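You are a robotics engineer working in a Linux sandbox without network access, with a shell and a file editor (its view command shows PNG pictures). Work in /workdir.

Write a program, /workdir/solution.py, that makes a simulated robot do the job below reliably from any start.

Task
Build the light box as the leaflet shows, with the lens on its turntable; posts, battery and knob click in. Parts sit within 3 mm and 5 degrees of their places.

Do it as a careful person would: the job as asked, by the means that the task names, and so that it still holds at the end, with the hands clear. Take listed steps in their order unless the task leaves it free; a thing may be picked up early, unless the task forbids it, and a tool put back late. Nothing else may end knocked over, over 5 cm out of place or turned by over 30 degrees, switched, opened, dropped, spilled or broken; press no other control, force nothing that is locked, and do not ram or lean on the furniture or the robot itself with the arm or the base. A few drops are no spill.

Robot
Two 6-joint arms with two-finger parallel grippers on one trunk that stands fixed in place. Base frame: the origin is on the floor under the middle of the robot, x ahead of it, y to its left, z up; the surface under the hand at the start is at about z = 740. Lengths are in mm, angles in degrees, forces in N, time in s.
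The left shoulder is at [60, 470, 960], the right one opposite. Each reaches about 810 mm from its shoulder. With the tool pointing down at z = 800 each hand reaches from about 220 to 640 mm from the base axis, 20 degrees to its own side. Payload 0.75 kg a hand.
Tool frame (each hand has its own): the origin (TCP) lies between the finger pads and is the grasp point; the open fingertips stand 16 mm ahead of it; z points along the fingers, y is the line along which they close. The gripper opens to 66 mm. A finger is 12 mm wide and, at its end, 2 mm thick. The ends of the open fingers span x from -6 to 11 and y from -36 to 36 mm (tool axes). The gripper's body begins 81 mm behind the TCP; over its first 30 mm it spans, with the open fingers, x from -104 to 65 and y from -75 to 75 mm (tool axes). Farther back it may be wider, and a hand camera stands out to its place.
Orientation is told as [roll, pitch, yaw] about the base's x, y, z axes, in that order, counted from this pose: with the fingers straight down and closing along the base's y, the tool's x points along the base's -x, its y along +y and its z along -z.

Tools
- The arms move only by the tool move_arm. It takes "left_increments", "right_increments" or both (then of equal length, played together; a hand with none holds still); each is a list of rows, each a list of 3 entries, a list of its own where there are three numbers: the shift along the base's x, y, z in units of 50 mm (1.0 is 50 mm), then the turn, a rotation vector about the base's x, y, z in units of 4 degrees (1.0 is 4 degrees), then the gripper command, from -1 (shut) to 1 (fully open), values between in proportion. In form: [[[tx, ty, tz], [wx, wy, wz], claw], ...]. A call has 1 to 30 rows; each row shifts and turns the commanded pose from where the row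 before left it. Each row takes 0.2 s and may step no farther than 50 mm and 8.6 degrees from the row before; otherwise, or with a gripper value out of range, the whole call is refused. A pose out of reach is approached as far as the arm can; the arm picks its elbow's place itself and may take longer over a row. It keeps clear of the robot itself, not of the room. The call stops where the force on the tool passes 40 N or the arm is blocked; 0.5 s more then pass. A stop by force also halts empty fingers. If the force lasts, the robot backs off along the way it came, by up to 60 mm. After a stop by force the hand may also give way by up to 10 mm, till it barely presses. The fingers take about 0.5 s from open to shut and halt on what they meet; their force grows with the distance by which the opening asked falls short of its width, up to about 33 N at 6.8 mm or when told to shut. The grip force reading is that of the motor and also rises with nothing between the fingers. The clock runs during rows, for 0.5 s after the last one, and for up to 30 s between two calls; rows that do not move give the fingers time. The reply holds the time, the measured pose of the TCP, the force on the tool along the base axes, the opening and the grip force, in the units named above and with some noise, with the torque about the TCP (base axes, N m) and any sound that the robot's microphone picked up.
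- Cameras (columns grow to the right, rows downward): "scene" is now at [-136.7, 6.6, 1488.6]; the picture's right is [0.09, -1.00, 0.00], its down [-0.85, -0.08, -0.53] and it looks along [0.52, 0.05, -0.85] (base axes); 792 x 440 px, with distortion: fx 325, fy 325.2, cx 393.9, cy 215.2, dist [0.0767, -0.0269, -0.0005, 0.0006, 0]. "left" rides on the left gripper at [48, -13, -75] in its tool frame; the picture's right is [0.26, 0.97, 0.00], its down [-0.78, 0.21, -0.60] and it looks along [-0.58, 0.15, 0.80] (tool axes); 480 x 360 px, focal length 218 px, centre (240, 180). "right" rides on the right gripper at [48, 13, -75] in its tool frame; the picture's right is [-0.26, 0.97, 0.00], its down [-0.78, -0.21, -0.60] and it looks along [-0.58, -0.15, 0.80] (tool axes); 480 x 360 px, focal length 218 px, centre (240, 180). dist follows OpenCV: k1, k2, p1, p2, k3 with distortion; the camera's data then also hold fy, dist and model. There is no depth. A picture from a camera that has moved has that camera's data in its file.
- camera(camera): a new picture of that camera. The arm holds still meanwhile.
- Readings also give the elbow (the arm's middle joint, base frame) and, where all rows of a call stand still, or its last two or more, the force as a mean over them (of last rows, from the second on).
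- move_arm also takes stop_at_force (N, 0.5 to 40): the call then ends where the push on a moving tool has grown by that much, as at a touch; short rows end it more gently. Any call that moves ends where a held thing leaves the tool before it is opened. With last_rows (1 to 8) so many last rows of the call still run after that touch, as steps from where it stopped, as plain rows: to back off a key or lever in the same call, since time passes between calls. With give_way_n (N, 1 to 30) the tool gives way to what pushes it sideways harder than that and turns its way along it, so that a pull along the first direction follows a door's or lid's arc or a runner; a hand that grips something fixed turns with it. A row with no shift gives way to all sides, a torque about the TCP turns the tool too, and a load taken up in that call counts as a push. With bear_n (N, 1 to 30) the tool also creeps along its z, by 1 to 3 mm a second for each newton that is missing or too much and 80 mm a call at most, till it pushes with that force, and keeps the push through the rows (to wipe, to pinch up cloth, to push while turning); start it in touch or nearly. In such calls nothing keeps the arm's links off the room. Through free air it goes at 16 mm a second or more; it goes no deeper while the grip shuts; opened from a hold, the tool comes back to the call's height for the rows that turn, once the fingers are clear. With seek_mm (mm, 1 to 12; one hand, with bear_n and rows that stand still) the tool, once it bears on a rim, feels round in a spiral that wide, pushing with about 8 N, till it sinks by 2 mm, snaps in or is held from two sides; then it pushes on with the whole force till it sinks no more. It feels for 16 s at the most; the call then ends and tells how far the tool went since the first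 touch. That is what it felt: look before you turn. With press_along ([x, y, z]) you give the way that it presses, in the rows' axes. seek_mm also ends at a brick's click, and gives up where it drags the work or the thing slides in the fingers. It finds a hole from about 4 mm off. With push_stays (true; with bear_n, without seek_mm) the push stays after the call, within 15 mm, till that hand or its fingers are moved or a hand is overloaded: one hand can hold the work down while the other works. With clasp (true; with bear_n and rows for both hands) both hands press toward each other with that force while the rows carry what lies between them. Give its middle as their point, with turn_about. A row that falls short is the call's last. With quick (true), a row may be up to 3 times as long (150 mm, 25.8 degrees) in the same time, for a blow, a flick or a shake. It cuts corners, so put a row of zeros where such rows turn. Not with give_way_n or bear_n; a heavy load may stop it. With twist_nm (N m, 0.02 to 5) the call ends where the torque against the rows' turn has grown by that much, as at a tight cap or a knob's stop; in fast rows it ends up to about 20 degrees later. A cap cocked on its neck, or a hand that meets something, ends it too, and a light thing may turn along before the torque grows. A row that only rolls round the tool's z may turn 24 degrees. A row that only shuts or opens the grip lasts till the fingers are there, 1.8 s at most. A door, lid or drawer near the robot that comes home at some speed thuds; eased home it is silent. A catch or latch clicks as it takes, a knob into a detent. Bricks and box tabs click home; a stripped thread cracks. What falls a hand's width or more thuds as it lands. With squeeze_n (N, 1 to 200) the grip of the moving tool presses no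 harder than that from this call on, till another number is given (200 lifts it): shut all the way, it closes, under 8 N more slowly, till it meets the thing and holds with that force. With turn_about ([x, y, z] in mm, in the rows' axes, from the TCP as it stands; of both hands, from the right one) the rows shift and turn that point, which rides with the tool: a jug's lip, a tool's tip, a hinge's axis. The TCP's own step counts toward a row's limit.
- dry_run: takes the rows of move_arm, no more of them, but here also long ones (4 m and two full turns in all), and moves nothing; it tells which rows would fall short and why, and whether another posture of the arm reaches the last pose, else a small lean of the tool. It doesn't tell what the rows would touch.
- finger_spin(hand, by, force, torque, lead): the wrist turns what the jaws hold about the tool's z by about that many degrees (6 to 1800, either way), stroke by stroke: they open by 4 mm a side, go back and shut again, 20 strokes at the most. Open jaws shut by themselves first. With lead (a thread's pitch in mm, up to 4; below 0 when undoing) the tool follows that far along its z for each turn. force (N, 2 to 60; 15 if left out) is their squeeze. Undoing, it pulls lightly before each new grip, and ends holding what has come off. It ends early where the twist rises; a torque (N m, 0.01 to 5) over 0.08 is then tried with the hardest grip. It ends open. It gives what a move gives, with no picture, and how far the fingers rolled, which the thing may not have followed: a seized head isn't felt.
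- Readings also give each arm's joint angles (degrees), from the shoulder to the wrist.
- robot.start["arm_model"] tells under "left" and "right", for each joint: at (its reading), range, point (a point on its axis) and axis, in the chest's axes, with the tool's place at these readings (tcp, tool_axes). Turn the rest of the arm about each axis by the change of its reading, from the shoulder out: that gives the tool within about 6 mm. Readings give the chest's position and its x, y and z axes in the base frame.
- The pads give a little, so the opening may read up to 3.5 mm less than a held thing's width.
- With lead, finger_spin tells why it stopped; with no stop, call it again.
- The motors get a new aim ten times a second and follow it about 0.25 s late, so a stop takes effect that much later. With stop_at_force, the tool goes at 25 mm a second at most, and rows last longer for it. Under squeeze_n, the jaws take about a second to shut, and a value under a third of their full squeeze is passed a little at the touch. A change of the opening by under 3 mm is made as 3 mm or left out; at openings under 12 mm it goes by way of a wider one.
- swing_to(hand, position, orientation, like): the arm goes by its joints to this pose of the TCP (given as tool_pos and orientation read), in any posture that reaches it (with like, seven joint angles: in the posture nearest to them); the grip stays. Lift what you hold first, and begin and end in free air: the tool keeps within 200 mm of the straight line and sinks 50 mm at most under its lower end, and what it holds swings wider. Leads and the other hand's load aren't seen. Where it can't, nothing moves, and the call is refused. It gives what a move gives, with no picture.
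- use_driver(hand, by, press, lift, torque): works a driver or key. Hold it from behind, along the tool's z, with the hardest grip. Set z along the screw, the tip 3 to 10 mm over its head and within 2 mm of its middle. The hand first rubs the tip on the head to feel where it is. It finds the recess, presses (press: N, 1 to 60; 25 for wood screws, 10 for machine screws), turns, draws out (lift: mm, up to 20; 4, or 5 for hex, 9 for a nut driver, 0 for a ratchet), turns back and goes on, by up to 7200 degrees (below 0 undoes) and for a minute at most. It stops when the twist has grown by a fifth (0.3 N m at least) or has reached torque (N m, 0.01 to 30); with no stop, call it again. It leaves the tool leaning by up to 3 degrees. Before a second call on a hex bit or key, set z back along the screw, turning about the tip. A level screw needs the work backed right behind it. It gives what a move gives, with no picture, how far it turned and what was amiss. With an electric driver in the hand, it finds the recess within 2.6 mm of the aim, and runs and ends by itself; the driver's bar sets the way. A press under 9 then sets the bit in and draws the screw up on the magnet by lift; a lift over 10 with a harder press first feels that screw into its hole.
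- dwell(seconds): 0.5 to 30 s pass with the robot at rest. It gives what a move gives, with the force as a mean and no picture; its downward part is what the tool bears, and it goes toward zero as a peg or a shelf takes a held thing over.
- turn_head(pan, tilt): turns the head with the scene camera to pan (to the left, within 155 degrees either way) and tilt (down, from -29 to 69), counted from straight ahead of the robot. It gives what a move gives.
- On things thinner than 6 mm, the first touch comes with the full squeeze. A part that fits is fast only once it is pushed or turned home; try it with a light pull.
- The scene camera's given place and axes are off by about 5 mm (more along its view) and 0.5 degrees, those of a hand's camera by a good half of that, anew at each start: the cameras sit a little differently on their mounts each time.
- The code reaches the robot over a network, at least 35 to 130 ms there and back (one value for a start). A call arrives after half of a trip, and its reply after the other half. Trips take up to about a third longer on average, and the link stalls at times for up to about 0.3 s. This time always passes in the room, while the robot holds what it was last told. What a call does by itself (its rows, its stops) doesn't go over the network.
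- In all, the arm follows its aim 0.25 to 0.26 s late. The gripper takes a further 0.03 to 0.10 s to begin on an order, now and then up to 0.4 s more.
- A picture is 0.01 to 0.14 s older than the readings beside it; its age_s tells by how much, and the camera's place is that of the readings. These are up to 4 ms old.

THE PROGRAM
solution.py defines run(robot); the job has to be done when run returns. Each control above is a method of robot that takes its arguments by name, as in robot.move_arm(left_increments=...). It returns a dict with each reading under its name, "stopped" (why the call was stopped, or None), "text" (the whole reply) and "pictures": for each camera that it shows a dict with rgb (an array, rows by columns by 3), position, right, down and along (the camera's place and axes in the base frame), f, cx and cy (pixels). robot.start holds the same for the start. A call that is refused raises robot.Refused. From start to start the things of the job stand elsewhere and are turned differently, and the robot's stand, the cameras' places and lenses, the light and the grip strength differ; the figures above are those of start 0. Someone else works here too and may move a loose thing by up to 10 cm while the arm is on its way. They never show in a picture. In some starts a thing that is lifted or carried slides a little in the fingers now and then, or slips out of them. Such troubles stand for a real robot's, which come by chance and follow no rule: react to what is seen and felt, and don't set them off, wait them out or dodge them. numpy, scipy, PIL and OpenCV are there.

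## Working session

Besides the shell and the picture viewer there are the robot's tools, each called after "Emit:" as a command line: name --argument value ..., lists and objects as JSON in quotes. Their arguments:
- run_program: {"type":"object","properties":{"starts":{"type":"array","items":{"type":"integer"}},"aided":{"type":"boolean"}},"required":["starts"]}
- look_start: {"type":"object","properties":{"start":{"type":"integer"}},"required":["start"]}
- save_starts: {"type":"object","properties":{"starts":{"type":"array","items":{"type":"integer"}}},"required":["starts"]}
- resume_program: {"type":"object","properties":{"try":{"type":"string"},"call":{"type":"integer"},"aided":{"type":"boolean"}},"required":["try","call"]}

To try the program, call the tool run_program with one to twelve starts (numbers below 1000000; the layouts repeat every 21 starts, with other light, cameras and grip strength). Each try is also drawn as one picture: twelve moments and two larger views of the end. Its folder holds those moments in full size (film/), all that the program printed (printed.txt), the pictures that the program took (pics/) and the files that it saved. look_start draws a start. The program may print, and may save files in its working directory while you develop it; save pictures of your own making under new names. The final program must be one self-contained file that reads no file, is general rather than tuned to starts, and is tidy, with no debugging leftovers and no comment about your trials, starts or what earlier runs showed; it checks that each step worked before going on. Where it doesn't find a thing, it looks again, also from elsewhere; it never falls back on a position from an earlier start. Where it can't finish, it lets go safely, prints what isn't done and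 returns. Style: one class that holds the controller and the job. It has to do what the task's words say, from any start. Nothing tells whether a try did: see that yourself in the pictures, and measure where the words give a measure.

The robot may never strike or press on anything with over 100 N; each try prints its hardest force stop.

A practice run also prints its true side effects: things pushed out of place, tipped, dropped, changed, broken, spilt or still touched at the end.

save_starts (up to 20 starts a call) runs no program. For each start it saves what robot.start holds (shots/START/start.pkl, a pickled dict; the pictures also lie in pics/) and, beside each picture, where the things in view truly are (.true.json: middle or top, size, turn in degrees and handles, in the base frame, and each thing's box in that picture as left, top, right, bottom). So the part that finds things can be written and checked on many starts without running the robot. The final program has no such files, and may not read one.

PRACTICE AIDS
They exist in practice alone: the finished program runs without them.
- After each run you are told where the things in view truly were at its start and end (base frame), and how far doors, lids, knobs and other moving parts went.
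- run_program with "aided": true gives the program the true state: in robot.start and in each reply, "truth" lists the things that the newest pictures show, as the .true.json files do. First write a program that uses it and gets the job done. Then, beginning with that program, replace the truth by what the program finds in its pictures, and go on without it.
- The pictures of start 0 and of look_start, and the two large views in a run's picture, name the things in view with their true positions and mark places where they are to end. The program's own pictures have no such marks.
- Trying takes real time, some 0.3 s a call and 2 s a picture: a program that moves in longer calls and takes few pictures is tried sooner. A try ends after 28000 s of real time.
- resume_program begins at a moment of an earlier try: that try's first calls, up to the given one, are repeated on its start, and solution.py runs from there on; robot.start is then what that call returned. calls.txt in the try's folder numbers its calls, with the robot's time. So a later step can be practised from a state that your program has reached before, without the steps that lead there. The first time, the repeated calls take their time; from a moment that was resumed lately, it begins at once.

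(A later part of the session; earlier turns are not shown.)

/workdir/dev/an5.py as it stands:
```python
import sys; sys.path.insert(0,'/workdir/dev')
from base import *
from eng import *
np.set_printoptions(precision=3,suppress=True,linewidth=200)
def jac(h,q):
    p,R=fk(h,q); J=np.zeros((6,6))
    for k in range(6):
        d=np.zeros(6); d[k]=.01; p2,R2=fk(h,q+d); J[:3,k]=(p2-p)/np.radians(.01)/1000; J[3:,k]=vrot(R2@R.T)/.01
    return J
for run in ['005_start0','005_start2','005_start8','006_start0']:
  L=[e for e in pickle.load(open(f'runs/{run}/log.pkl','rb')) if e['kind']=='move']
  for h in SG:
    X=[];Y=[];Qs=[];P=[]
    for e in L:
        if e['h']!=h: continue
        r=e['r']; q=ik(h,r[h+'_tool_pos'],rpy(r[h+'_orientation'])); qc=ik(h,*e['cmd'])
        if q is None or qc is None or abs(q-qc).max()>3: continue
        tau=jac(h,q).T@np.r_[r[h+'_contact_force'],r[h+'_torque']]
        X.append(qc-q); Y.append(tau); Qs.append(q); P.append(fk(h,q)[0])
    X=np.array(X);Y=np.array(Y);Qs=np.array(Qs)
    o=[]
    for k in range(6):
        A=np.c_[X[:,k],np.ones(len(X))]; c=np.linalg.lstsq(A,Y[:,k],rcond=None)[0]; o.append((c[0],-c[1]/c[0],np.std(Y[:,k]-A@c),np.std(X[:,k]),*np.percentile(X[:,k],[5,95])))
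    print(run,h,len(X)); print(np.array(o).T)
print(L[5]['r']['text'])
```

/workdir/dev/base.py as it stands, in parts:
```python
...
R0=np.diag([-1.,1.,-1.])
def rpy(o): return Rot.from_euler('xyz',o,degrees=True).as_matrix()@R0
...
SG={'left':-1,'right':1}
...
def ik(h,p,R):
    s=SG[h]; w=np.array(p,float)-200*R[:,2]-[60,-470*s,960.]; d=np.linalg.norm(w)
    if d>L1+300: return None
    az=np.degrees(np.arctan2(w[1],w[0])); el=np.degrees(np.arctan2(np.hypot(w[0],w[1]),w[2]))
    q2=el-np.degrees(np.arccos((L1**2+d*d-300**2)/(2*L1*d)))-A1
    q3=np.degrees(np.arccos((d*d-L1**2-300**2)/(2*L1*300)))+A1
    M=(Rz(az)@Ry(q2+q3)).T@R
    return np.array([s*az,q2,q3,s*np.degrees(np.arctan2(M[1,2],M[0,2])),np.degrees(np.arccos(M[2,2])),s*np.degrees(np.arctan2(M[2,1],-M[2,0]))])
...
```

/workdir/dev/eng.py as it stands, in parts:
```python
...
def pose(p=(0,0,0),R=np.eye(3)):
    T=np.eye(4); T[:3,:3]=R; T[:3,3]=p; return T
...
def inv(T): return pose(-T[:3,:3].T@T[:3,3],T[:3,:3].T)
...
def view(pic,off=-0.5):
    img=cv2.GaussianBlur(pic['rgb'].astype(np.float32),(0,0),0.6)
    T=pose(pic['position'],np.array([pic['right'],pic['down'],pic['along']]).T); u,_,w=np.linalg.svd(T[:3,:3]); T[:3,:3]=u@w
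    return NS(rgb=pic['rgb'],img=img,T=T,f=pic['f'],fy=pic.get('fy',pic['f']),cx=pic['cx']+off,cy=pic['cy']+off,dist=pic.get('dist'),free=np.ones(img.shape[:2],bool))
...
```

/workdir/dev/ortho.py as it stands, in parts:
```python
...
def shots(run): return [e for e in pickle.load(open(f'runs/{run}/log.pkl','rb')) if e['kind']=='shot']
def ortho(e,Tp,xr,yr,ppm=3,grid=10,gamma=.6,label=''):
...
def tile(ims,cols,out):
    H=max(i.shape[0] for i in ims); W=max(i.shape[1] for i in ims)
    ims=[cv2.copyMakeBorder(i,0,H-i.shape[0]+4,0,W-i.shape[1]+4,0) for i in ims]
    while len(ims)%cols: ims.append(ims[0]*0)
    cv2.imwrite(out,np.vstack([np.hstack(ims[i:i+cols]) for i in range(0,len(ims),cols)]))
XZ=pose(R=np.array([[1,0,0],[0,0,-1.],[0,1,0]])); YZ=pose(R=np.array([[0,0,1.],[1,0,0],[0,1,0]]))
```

```bash
cd /workdir; cat > dev/an6.py <<'E'
exec(open('dev/an5.py').read().split("for run in")[0])
np.set_printoptions(precision=2,suppress=True,linewidth=200,sign=' ',floatmode='fixed')
L=[e for e in pickle.load(open(f'runs/005_start0/log.pkl','rb')) if e['kind']=='move' and e['h']=='right']
h='right'; qp=None
for i,e in enumerate(L[:70]):
    r=e['r']; q=ik(h,r[h+'_tool_pos'],rpy(r[h+'_orientation'])); qc=ik(h,e['cmd'][0]+[0,0,4],e['cmd'][1]@rpy([-0.7,0.5,0.2]).T@R0)
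    tau=jac(h,q).T@np.r_[r[h+'_contact_force'],r[h+'_torque']]
    if i<22 or i%2: print(i,'dq',np.sign(q-qp).astype(int) if qp is not None else '','e',qc-q,'tau',tau,'F',r[h+'_contact_force'])
    qp=q
E
python3 dev/an6.py
```

```text
0 dq  e [ 0.29 -0.58  0.03 -0.95 -0.40  0.92] tau [ 0.28 -0.19 -1.22  0.05 -0.58  0.05] F [1.5, 3.5, 0.2]
1 dq [-1  1 -1  1  1 -1] e [ 0.14 -0.53  0.14 -0.51 -0.58  0.11] tau [ 0.39  0.55  1.88  0.05  1.36 -0.03] F [-5.5, -5.2, -1.6]
2 dq [ 1 -1  1  1 -1  1] e [ 0.18 -2.17  0.76 -0.25 -0.77  0.51] tau [-0.48  0.01 -1.72 -0.20 -1.37 -0.01] F [5.5, 5.0, 0.4]
3 dq [ 1  1 -1 -1  1  1] e [ 0.03 -0.16 -0.55 -0.12  0.09  0.70] tau [-0.86  1.28  2.28  0.16  1.64  0.02] F [-2.3, -8.3, -2.4]
4 dq [-1 -1  1  1 -1 -1] e [ 0.07 -1.51 -0.02 -0.22 -0.09  0.42] tau [ 0.67 -0.01 -1.73  0.02 -1.14 -0.02] F [2.1, 6.3, -0.2]
5 dq [-1  1 -1  1  1 -1] e [-0.31 -0.21 -0.33  0.29 -0.06 -0.01] tau [ 0.25  0.31  1.55  0.18  1.24  0.00] F [-3.5, -5.6, -1.6]
6 dq [-1 -1  1  1 -1 -1] e [ 0.09 -0.99  0.66 -0.07 -0.74 -0.04] tau [ 0.14 -0.09 -0.60  0.06 -0.45 -0.00] F [1.1, 1.6, 0.0]
7 dq [ 1 -1  1 -1  1  1] e [ 0.07 -1.47 -0.28 -0.21  0.05  0.25] tau [ 0.19  0.42 -0.98  0.16 -0.98  0.01] F [2.6, 3.8, -0.9]
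8 dq [ 1  1 -1 -1  1  1] e [ 0.03 -0.14 -0.85 -0.03  0.60  0.29] tau [-0.49  1.55  2.22  0.07  1.73  0.03] F [-3.7, -8.3, -3.0]
9 dq [ 1 -1  1 -1  1  1] e [-0.14 -2.64  1.10 -0.15 -0.58  0.40] tau [ 0.57 -0.04 -1.91  0.08 -2.24  0.02] F [3.8, 10.7, 0.5]
10 dq [-1 -1  1  1  1 -1] e [-0.05 -1.48  0.09 -0.07 -0.31 -0.25] tau [ 0.42  0.67  0.94  0.13  0.52  0.03] F [-2.6, -2.2, -1.9]
11 dq [ 1 -1  1 -1 -1  1] e [ 0.32 -1.66 -0.02 -0.53 -0.20  0.53] tau [-0.02  0.03 -1.73  0.03 -1.29  0.01] F [3.9, 5.9, 0.6]
12 dq [ 1  1 -1 -1 -1  1] e [ 0.14 -0.17 -0.71 -0.33  0.50  0.49] tau [-0.51  0.37  1.86  0.20  1.31  0.03] F [-2.0, -6.8, -0.9]
13 dq [-1  1 -1  1  1 -1] e [ 0.11 -0.48 -0.11 -0.37  0.01 -0.20] tau [-0.28  1.12  2.14 -0.14  1.72 -0.01] F [-5.3, -7.7, -3.5]
14 dq [-1 -1  1  1 -1 -1] e [ 0.14 -2.02  0.82 -0.34 -1.24  0.46] tau [ 0.01  0.24 -1.45  0.13 -0.86 -0.04] F [4.1, 4.0, -0.6]
15 dq [ 1  1  1 -1 -1  1] e [ 0.37 -0.35 -0.31 -0.87 -0.41  1.00] tau [-0.40  0.23  1.46 -0.15  0.82  0.01] F [-2.1, -4.0, -0.1]
16 dq [ 1  1 -1 -1  1  1] e [ 0.16 -0.08 -0.80 -0.38  0.42  0.61] tau [-0.84  0.48  1.87 -0.04  1.30  0.02] F [-1.6, -6.9, -1.6]
17 dq [-1  1 -1  1  1 -1] e [ 0.10 -0.73  0.40 -0.65 -0.51 -0.04] tau [-0.10  0.63  1.74 -0.01  1.70  0.02] F [-5.8, -7.2, -1.9]
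18 dq [-1 -1  1  1 -1  1] e [-0.02 -2.13  0.69 -0.19 -0.85  0.32] tau [ 0.07  0.24 -1.85  0.04 -1.57 -0.01] F [5.6, 6.5, 0.1]
19 dq [-1 -1  1  1 -1 -1] e [ 0.06 -1.35  0.28  0.17 -0.75  0.03] tau [-0.47  0.33 -1.37 -0.04 -0.88 -0.03] F [4.7, 3.1, -0.6]
20 dq [ 1  1 -1 -1  1  1] e [ 0.07 -0.13 -0.69 -0.16  0.37  0.53] tau [-0.27  0.11  1.46  0.15  0.95  0.02] F [-2.3, -5.2, -0.1]
21 dq [-1  1 -1  1  1 -1] e [ 0.03 -0.64  0.28  0.21 -0.24  0.17] tau [ 0.13  1.11  2.28  0.04  1.97 -0.04] F [-5.7, -8.7, -2.2]
23 dq [-1 -1 -1  1  1 -1] e [-0.27 -1.47 -0.35  0.05 -0.02 -0.05] tau [-0.15  0.50  0.12 -0.06 -0.12 -0.03] F [0.9, 0.3, -1.0]
25 dq [-1 -1 -1  1  1 -1] e [-0.25 -0.83 -0.59 -0.00  0.21  0.13] tau [ 0.13  0.47  1.11  0.04  0.54 -0.01] F [-2.6, -1.8, -1.3]
27 dq [-1 -1 -1  1 -1 -1] e [-0.24 -0.28 -0.51  0.05  0.18  0.08] tau [ 0.21  0.49  1.68  0.05  0.95 -0.05] F [-4.4, -3.1, -1.5]
29 dq [ 0  0  0  0  0  0] e [ 0.02 -0.67  0.18 -0.10 -0.20  0.33] tau [ 0.33 -0.36  0.03  0.08  0.11 -0.02] F [-1.3, -0.3, 0.5]
31 dq [ 1  1  1 -1 -1  1] e [ 0.15 -1.23  0.32 -0.23 -0.28  0.40] tau [-0.07 -0.63 -1.57 -0.00 -0.81  0.05] F [3.6, 2.8, 1.7]
33 dq [ 1 -1  1 -1 -1  1] e [ 0.15 -1.78  0.28 -0.14 -0.21  0.38] tau [ 0.01 -0.05 -1.71 -0.05 -1.10 -0.01] F [5.2, 4.2, 0.7]
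35 dq [ 1 -1  1 -1 -1  1] e [ 0.08 -2.06  0.57 -0.17 -0.41  0.33] tau [-0.09  0.11 -1.55 -0.05 -1.03  0.02] F [5.1, 4.0, 0.4]
37 dq [ 1 -1  1 -1 -1  1] e [ 0.11 -1.94  0.43 -0.21 -0.38  0.37] tau [-0.18 -0.14 -1.86 -0.08 -1.16  0.02] F [5.6, 4.2, 0.9]
39 dq [ 1 -1  1 -1 -1  1] e [ 0.17 -1.93  0.48 -0.27 -0.45  0.47] tau [ 0.29 -0.36 -2.25  0.08 -1.38  0.05] F [5.6, 5.4, 1.3]
41 dq [ 1 -1  1 -1 -1  1] e [-0.09 -1.58  0.01 -0.06 -0.25  0.09] tau [ 0.16  0.80 -0.07  0.08 -0.29  0.04] F [1.7, 1.9, -1.3]
43 dq [-1  1 -1  1  1 -1] e [-0.21 -1.06 -0.25  0.00 -0.12  0.16] tau [-0.13  1.33  1.29  0.02  0.39 -0.00] F [-0.9, -1.1, -2.8]
45 dq [-1 -1 -1  1  1 -1] e [-0.17 -0.38 -0.46 -0.06  0.04  0.19] tau [ 0.18 -0.00  1.04  0.05  0.65 -0.02] F [-3.4, -2.4, -0.5]
47 dq [-1  1 -1  1  1 -1] e [ 0.01 -0.32 -0.31 -0.16 -0.06  0.43] tau [-0.19  0.42  1.59 -0.02  0.93 -0.01] F [-3.7, -3.5, -1.3]
49 dq [ 1  1 -1 -1 -1  1] e [ 0.18 -0.32 -0.44 -0.26  0.10  0.46] tau [-0.24  0.54  1.61  0.02  0.91  0.03] F [-3.5, -3.4, -1.5]
51 dq [ 1  1 -1 -1  1  1] e [ 0.14 -0.37 -0.23 -0.26 -0.07  0.43] tau [-0.49  0.32  1.52 -0.01  0.90  0.05] F [-3.4, -4.0, -1.2]
53 dq [ 1  1 -1 -1 -1  1] e [ 0.02 -0.57  0.09 -0.19 -0.20  0.29] tau [-0.23  0.06  0.34  0.00  0.26  0.04] F [-0.6, -1.0, -0.1]
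55 dq [-1 -1  1  1 -1 -1] e [-0.23 -1.09  0.51  0.01 -0.45  0.12] tau [-0.37 -0.59 -1.14 -0.20 -0.52 -0.02] F [2.7, 1.4, 1.5]
57 dq [-1  1  1 -1 -1 -1] e [-0.22 -1.57  0.51  0.06 -0.38  0.04] tau [ 0.27  0.02 -1.30  0.01 -0.85  0.02] F [3.7, 3.8, 0.5]
59 dq [-1 -1  1 -1 -1 -1] e [-0.28 -1.92  0.32  0.10 -0.25  0.01] tau [ 0.21 -0.12 -1.83 -0.04 -1.17 -0.01] F [5.1, 4.7, 0.8]
61 dq [-1 -1  1  1 -1 -1] e [-0.18 -2.01  0.52  0.02 -0.44  0.16] tau [ 0.16  0.33 -1.49 -0.04 -1.10 -0.01] F [5.1, 4.5, -0.1]
63 dq [-1 -1  1  1  1 -1] e [-0.22 -1.97  0.49  0.06 -0.46  0.10] tau [ 0.22 -0.23 -1.97 -0.01 -1.20 -0.02] F [5.3, 4.7, 1.1]
65 dq [ 1 -1  1 -1 -1  1] e [ 0.04 -1.52 -0.14 -0.12 -0.15  0.36] tau [ 0.55  1.07  0.50  0.16 -0.00 -0.00] F [0.2, 1.5, -1.9]
67 dq [ 1  1 -1 -1  1  1] e [ 0.20 -1.04 -0.39 -0.21  0.04  0.47] tau [-0.73  0.92  1.27 -0.13  0.51  0.01] F [-1.0, -2.6, -2.1]
69 dq [ 1 -1 -1 -1  1  1] e [ 0.17 -0.50 -0.52 -0.22  0.14  0.49] tau [-0.12  0.29  1.42  0.06  0.82  0.02] F [-3.6, -3.2, -1.1]
```

```bash
cd /workdir; cat > dev/an6.py <<'E'
exec(open('dev/an5.py').read().split("for run in")[0])
np.set_printoptions(precision=2,suppress=True,linewidth=200,sign=' ',floatmode='fixed')
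from scipy.optimize import least_squares
for run in ['005_start0','005_start2']:
 for h in SG:
  L=[e for e in pickle.load(open(f'runs/{run}/log.pkl','rb')) if e['kind']=='move' and e['h']==h and e['tag'] in('cal','fr')]
  D=[]
  for e in L:
    r=e['r']; q=ik(h,r[h+'_tool_pos'],rpy(r[h+'_orientation'])); D.append((q,jac(h,q),e['cmd'],np.array(r[h+'_contact_force']),np.array(r[h+'_torque'])))
  st=pickle.load(open(f"shots/{run.split('start')[1]}/start.pkl",'rb')); Rs=rpy(st[h+'_orientation'])
  for mode in ('full','pinv','3'):
    def res(x):
        out=[]
        for q,J,c,F,T in D:
            e=ik(h,c[0]+x[6:9],c[1]@Rs.T@R0)-q-x[9:15]
            A=np.linalg.inv(J.T)[:3] if mode=='full' else np.linalg.pinv(J[:3].T) if mode=='pinv' else np.c_[np.linalg.inv(J[:3,:3].T),np.zeros((3,3))]
            out.append(F+A@(x[:6]*e))
        return np.r_[np.concatenate(out),x[6:9]*.1,x[9:15]*.1,x[:6]*.01]
    o=least_squares(res,np.r_[np.ones(6),np.zeros(9)]); print(run,h,mode,o.x,np.sqrt(np.mean(o.fun**2)))
E
python3 dev/an6.py
```

```text
005_start0 left full [ 0.67  1.19  0.93  0.57 -0.71 -0.36  1.33 -1.46  5.04 -0.76 -1.50 -1.63  1.30  1.42 -2.09] 1.573612751741821
005_start0 left pinv [ 0.81  1.33  5.60  0.94  4.96  0.00  4.24 -1.48  4.77 -0.09  0.75 -1.51  0.29  0.72  0.00] 1.1979205132821706
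005_start0 left 3 [ 0.48  0.81  1.59  0.00  0.00  0.00  3.11 -1.85  3.38  0.09 -0.04 -0.65  0.00  0.00  0.00] 1.7995741305218305
005_start0 right full [ 0.48  1.26  0.69  1.15 -0.69 -0.36 -0.30 -1.54  9.93 -2.21 -1.14 -0.11  0.78  0.36 -3.12] 1.507699549022301
005_start0 right pinv [ 0.73  1.32  5.22  0.26  2.72  0.54  4.66  1.18  1.47 -0.60  0.39 -1.03  2.55  0.23  0.00] 1.3150111533361595
005_start0 right 3 [ 0.69  0.92  1.63  0.00 -0.00  0.00  2.72  0.04  4.28 -0.28 -0.36 -0.55  0.00  0.00  0.00] 1.6217935346482406
005_start2 left full [ 0.33  1.27  1.17 -0.66 -0.92  0.41 -2.18  1.07  7.77  5.27 -1.58 -0.51  1.88  0.59 -4.16] 1.4244056189396574
005_start2 left pinv [ 0.41  1.15  5.39 -0.61  4.21  0.00 -0.61  1.04 12.06 -0.37  0.03 -1.42 -1.82  1.25  0.00] 1.2914279139861549
005_start2 left 3 [ 0.58  1.06  1.75 -0.00 -0.00 -0.00  0.12  1.29  6.73  0.02 -0.64 -0.25  0.00  0.00  0.00] 1.718847418501148
005_start2 right full [ 0.73  1.24  1.28 -1.83 -0.50  0.19  1.76 -1.41  5.02 -0.28 -1.06 -0.49  0.27  0.49 -0.69] 1.164385916925887
005_start2 right pinv [-0.08  1.22  5.07 -0.86  3.42  0.00  4.17  0.55  3.42  1.08  0.49 -1.24 -0.08  0.40  0.00] 1.3981075559675875
005_start2 right 3 [-0.06  0.85  2.07  0.00  0.00 -0.00  3.39 -0.60  2.73  1.19 -0.21 -0.39  0.00  0.00  0.00] 1.6008198782096246
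```

```bash
cd /workdir; cat > dev/lay.py <<'E'
from ortho import *
DECK={0:(440,-15),1:(490,-15),2:(490,-65),3:(490,-115),4:(490,35),5:(440,35),6:(490,-115),7:(540,-15),8:(440,-115),9:(490,-65),10:(540,-65),11:(490,-65),12:(440,-115),13:(490,-65),14:(540,-15),15:(490,-65),16:(540,-15),17:(440,-165),18:(440,-15),19:(540,-65),20:(490,-165)}
if __name__=='__main__':
  ims=[]
  for s in range(21):
    p=pickle.load(open(f'shots/{s}/start.pkl','rb'))['pictures']['scene']; e=dict(pic=p,T=view(p).T)
    ims.append(ortho(e,pose([*DECK[s],740]),(-330,520),(-620,620),.42,50,.8,str(s)))
  tile(ims[:20],5,'pics/a.png')
E
cd /workdir; PYTHONPATH=dev python3 dev/lay.py
```

```text
Traceback (most recent call last):
  File "/workdir/dev/lay.py", line 1, in <module>
    from ortho import *
  File "/workdir/dev/ortho.py", line 3, in <module>
    from eng import *
  File "/workdir/dev/eng.py", line 1, in <module>
    import numpy as np, cv2
ModuleNotFoundError: No module named 'cv2'
```

View /workdir/pics/a.png

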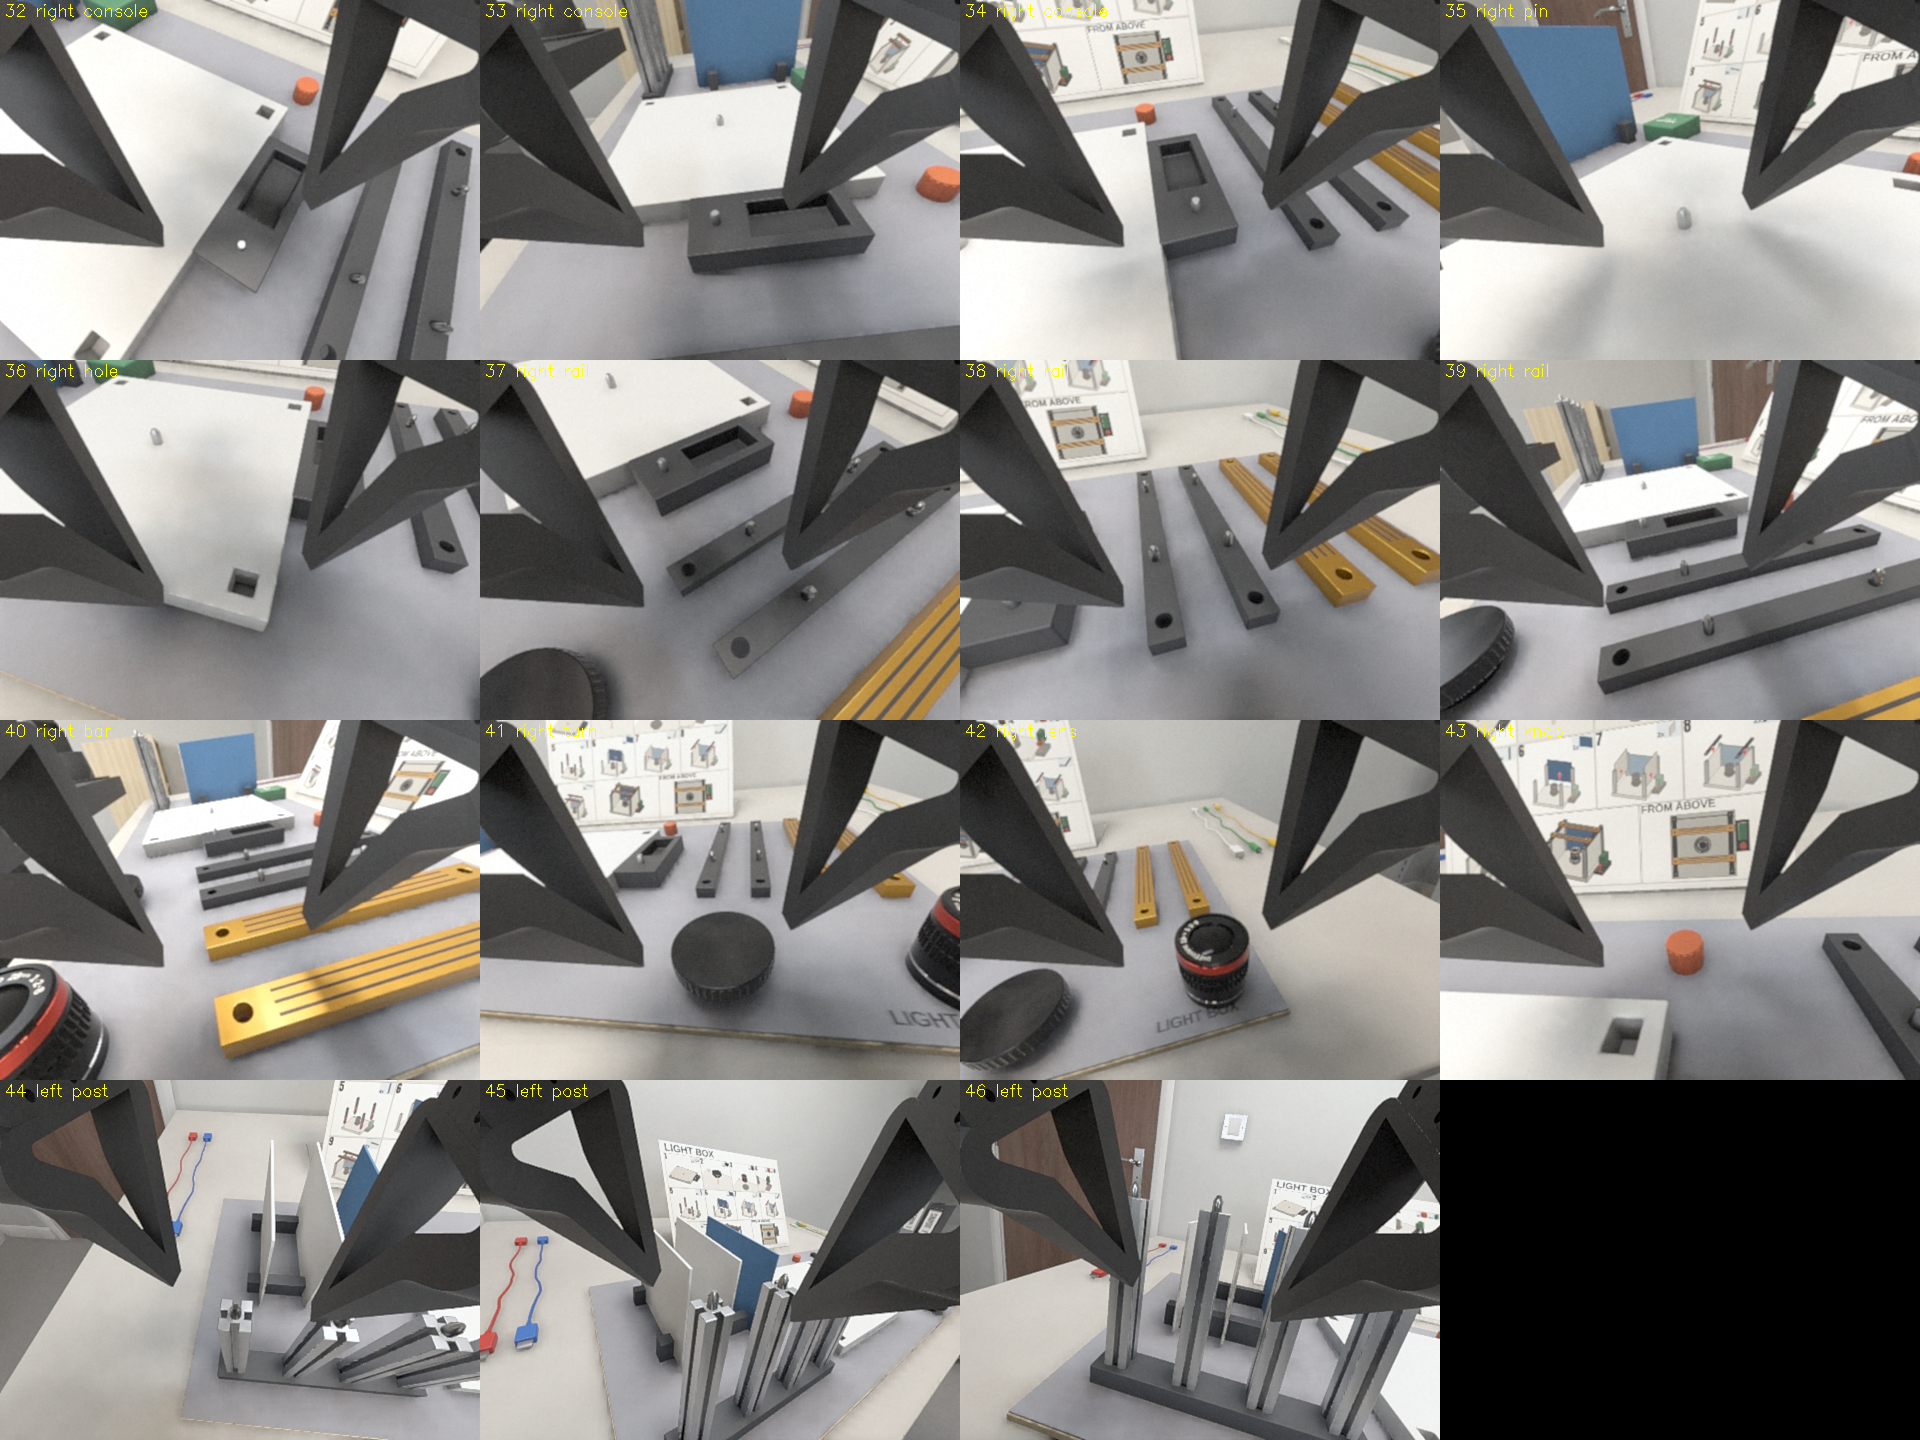

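```bash
cd /workdir; python3 dev/lay.py && echo ok
```

```text
ok
```

View /workdir/pics/a.png

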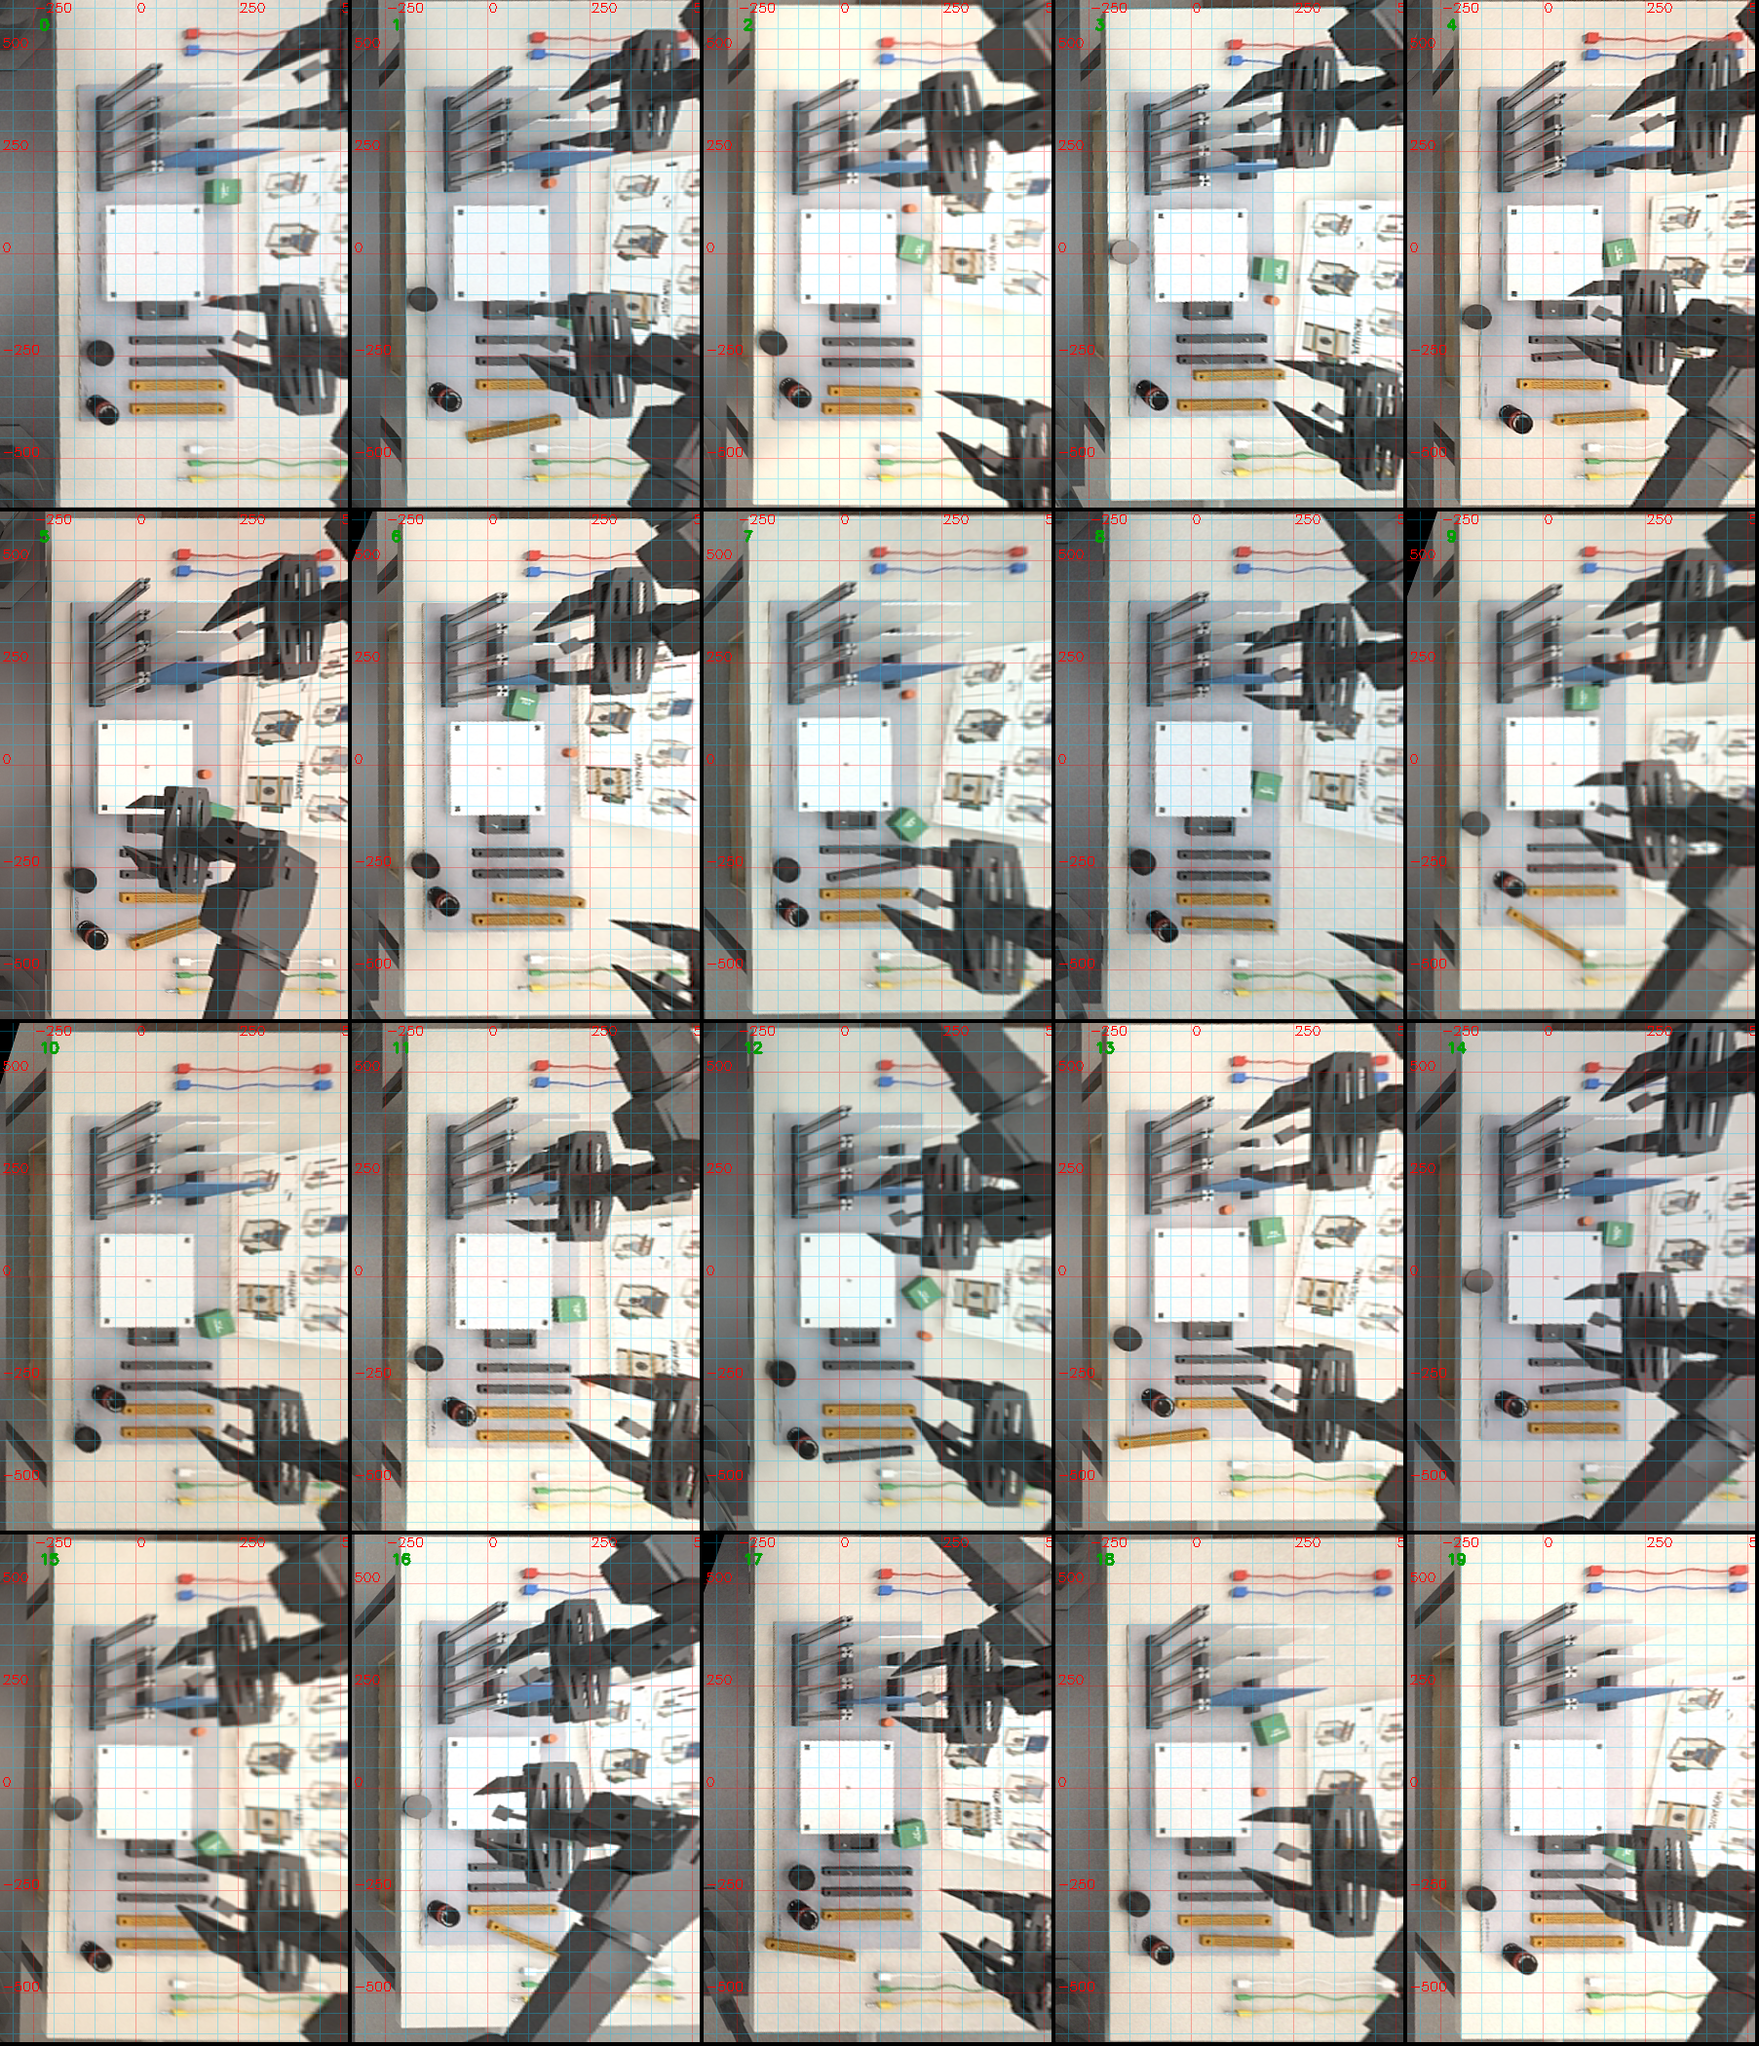

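```bash
cd /workdir; cat > dev/m1.py <<'E'
from ortho import *
S=shots('006_start0'); TD=pose([440,-15,768])
print([(i,e['tag']) for i,e in enumerate(S) if e['tag']=='all'])
sc=[e for e in S if e['tag']=='all'][0]
ims=[ortho(S[46],TD@pose([0,0,-2]),(-150,160),(110,400),2,10,.6,'46 z-2'),ortho(S[44],TD@pose([0,0,-2]),(-150,160),(110,400),2,10,.6,'44 z-2'),
ortho(S[35],TD@pose([0,200,0])@XZ,(-130,180),(-40,160),2,10,.6,'35 y200'),ortho(S[46],TD@pose([-120,0,0])@YZ,(110,400),(-40,160),2,10,.6,'46 x-120'),
ortho(S[40],TD@pose([0,150,0])@XZ,(100,500),(-40,400),1,10,.8,'40 y150'),ortho(S[39],TD@pose([0,200,0])@XZ,(100,500),(-40,400),1,10,.8,'39 y200')]
tile(ims,3,'pics/a.png')
E
python3 dev/m1.py
```

```text
[(7, 'all')]
```

View /workdir/pics/a.png

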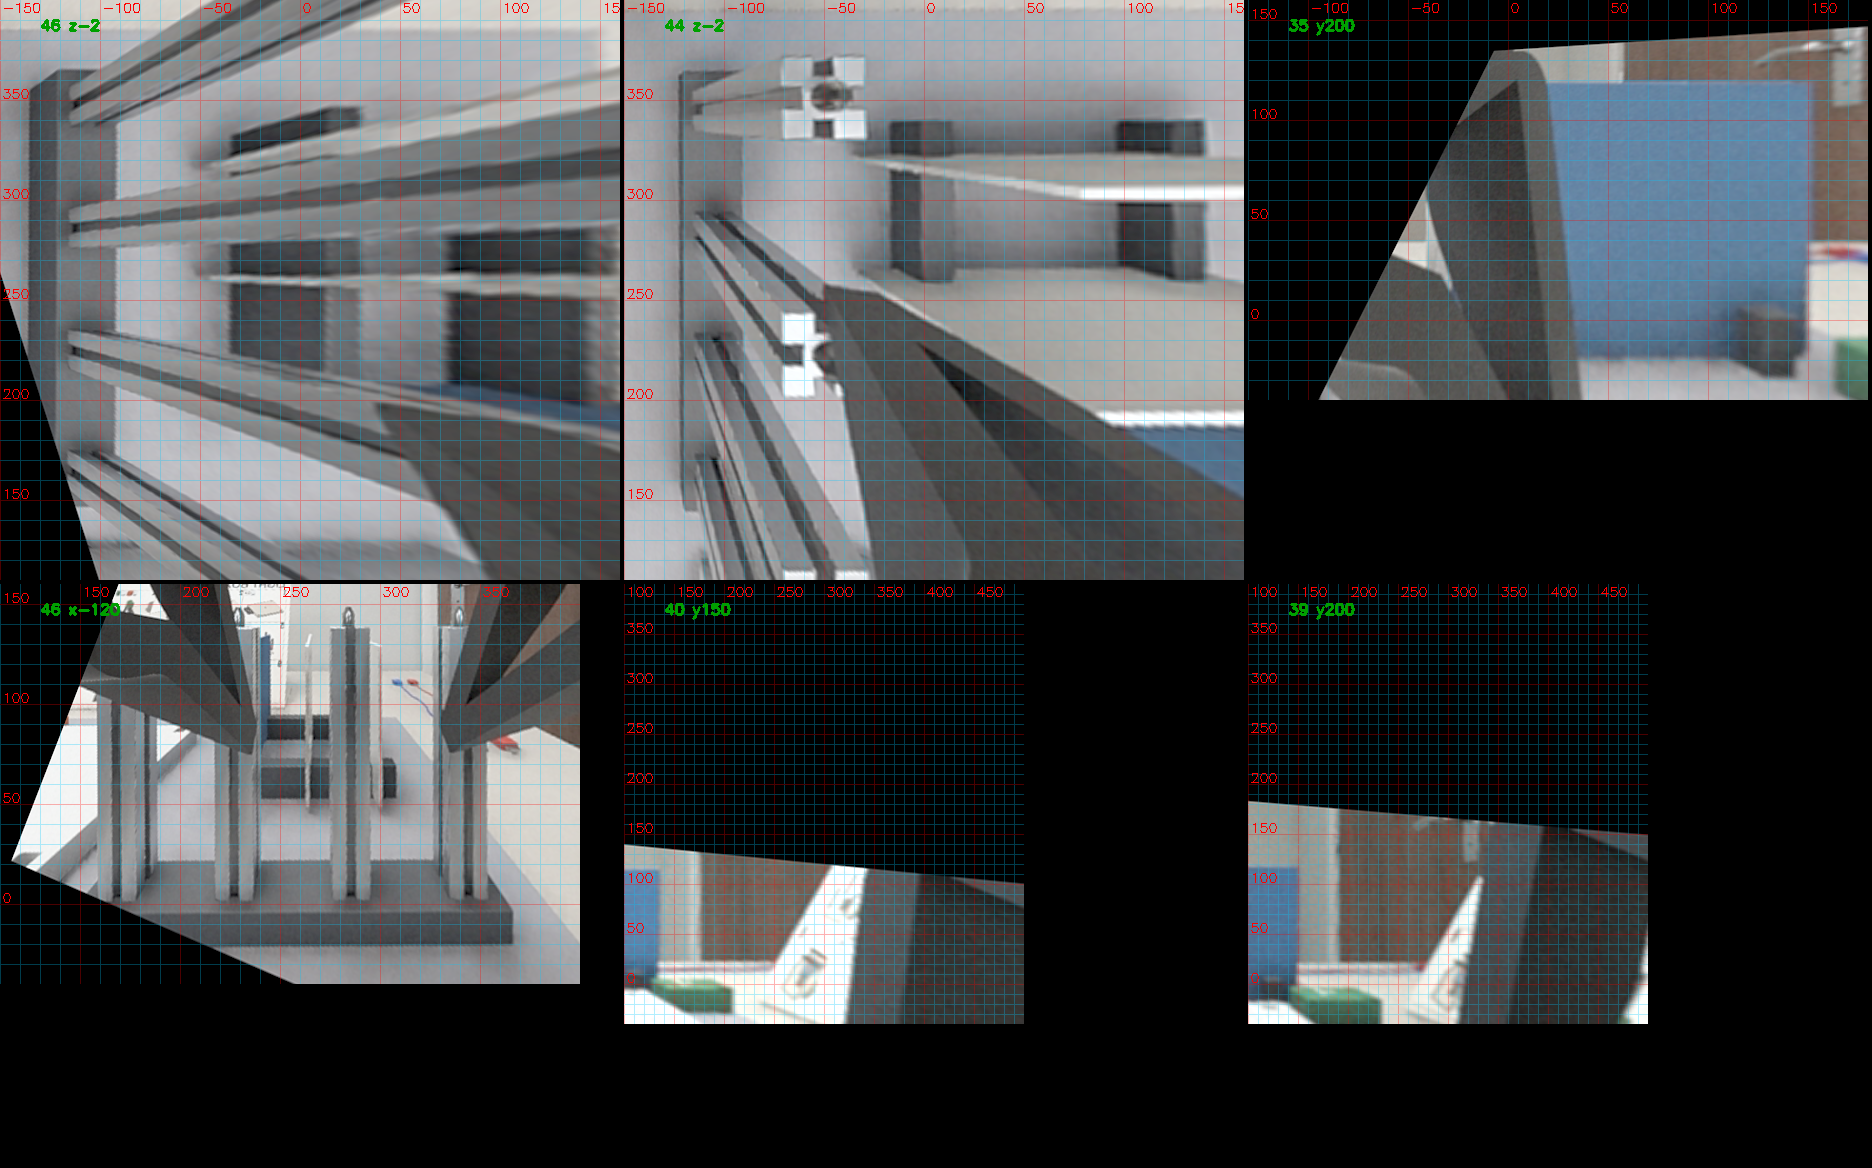

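```bash
cd /workdir; cat > dev/m2.py <<'E'
from ortho import *
S=shots('006_start0')
F=[e for e in S if e['tag']=='fing']
for e in F: print(e['h'],e['r'][e['h']+'_finger_gap'],e['x'][e['h']][6:])
ims=[]
for e in (F[0],F[3],F[6],F[9]):
    im=(255*(e['pic']['rgb'][60:,:,::-1]/255.)**.55).astype(np.uint8); ims.append(cv2.resize(im,None,fx=2,fy=2,interpolation=cv2.INTER_CUBIC))
tile(ims,2,'pics/a.png')
E
python3 dev/m2.py
```

```text
left 66.0 [ 2.18  2.29 -2.95  0.52  0.07  0.01]
left 49.9 [ 2.18  2.29 -2.95  0.52  0.07  0.01]
left 33.1 [ 2.18  2.29 -2.95  0.52  0.07  0.01]
left 19.9 [ 2.18  2.29 -2.95  0.52  0.07  0.01]
left 10.1 [ 2.18  2.29 -2.95  0.52  0.07  0.01]
left 0.0 [ 2.18  2.29 -2.95  0.52  0.07  0.01]
right 66.0 [-1.97 -2.54  1.76 -0.06  0.25 -0.  ]
right 49.9 [-1.97 -2.54  1.76 -0.06  0.25 -0.  ]
right 33.1 [-1.97 -2.54  1.76 -0.06  0.25 -0.  ]
right 19.9 [-1.97 -2.54  1.76 -0.06  0.25 -0.  ]
right 10.1 [-1.97 -2.54  1.76 -0.06  0.25 -0.  ]
right 0.0 [-1.97 -2.54  1.76 -0.06  0.25 -0.  ]
```

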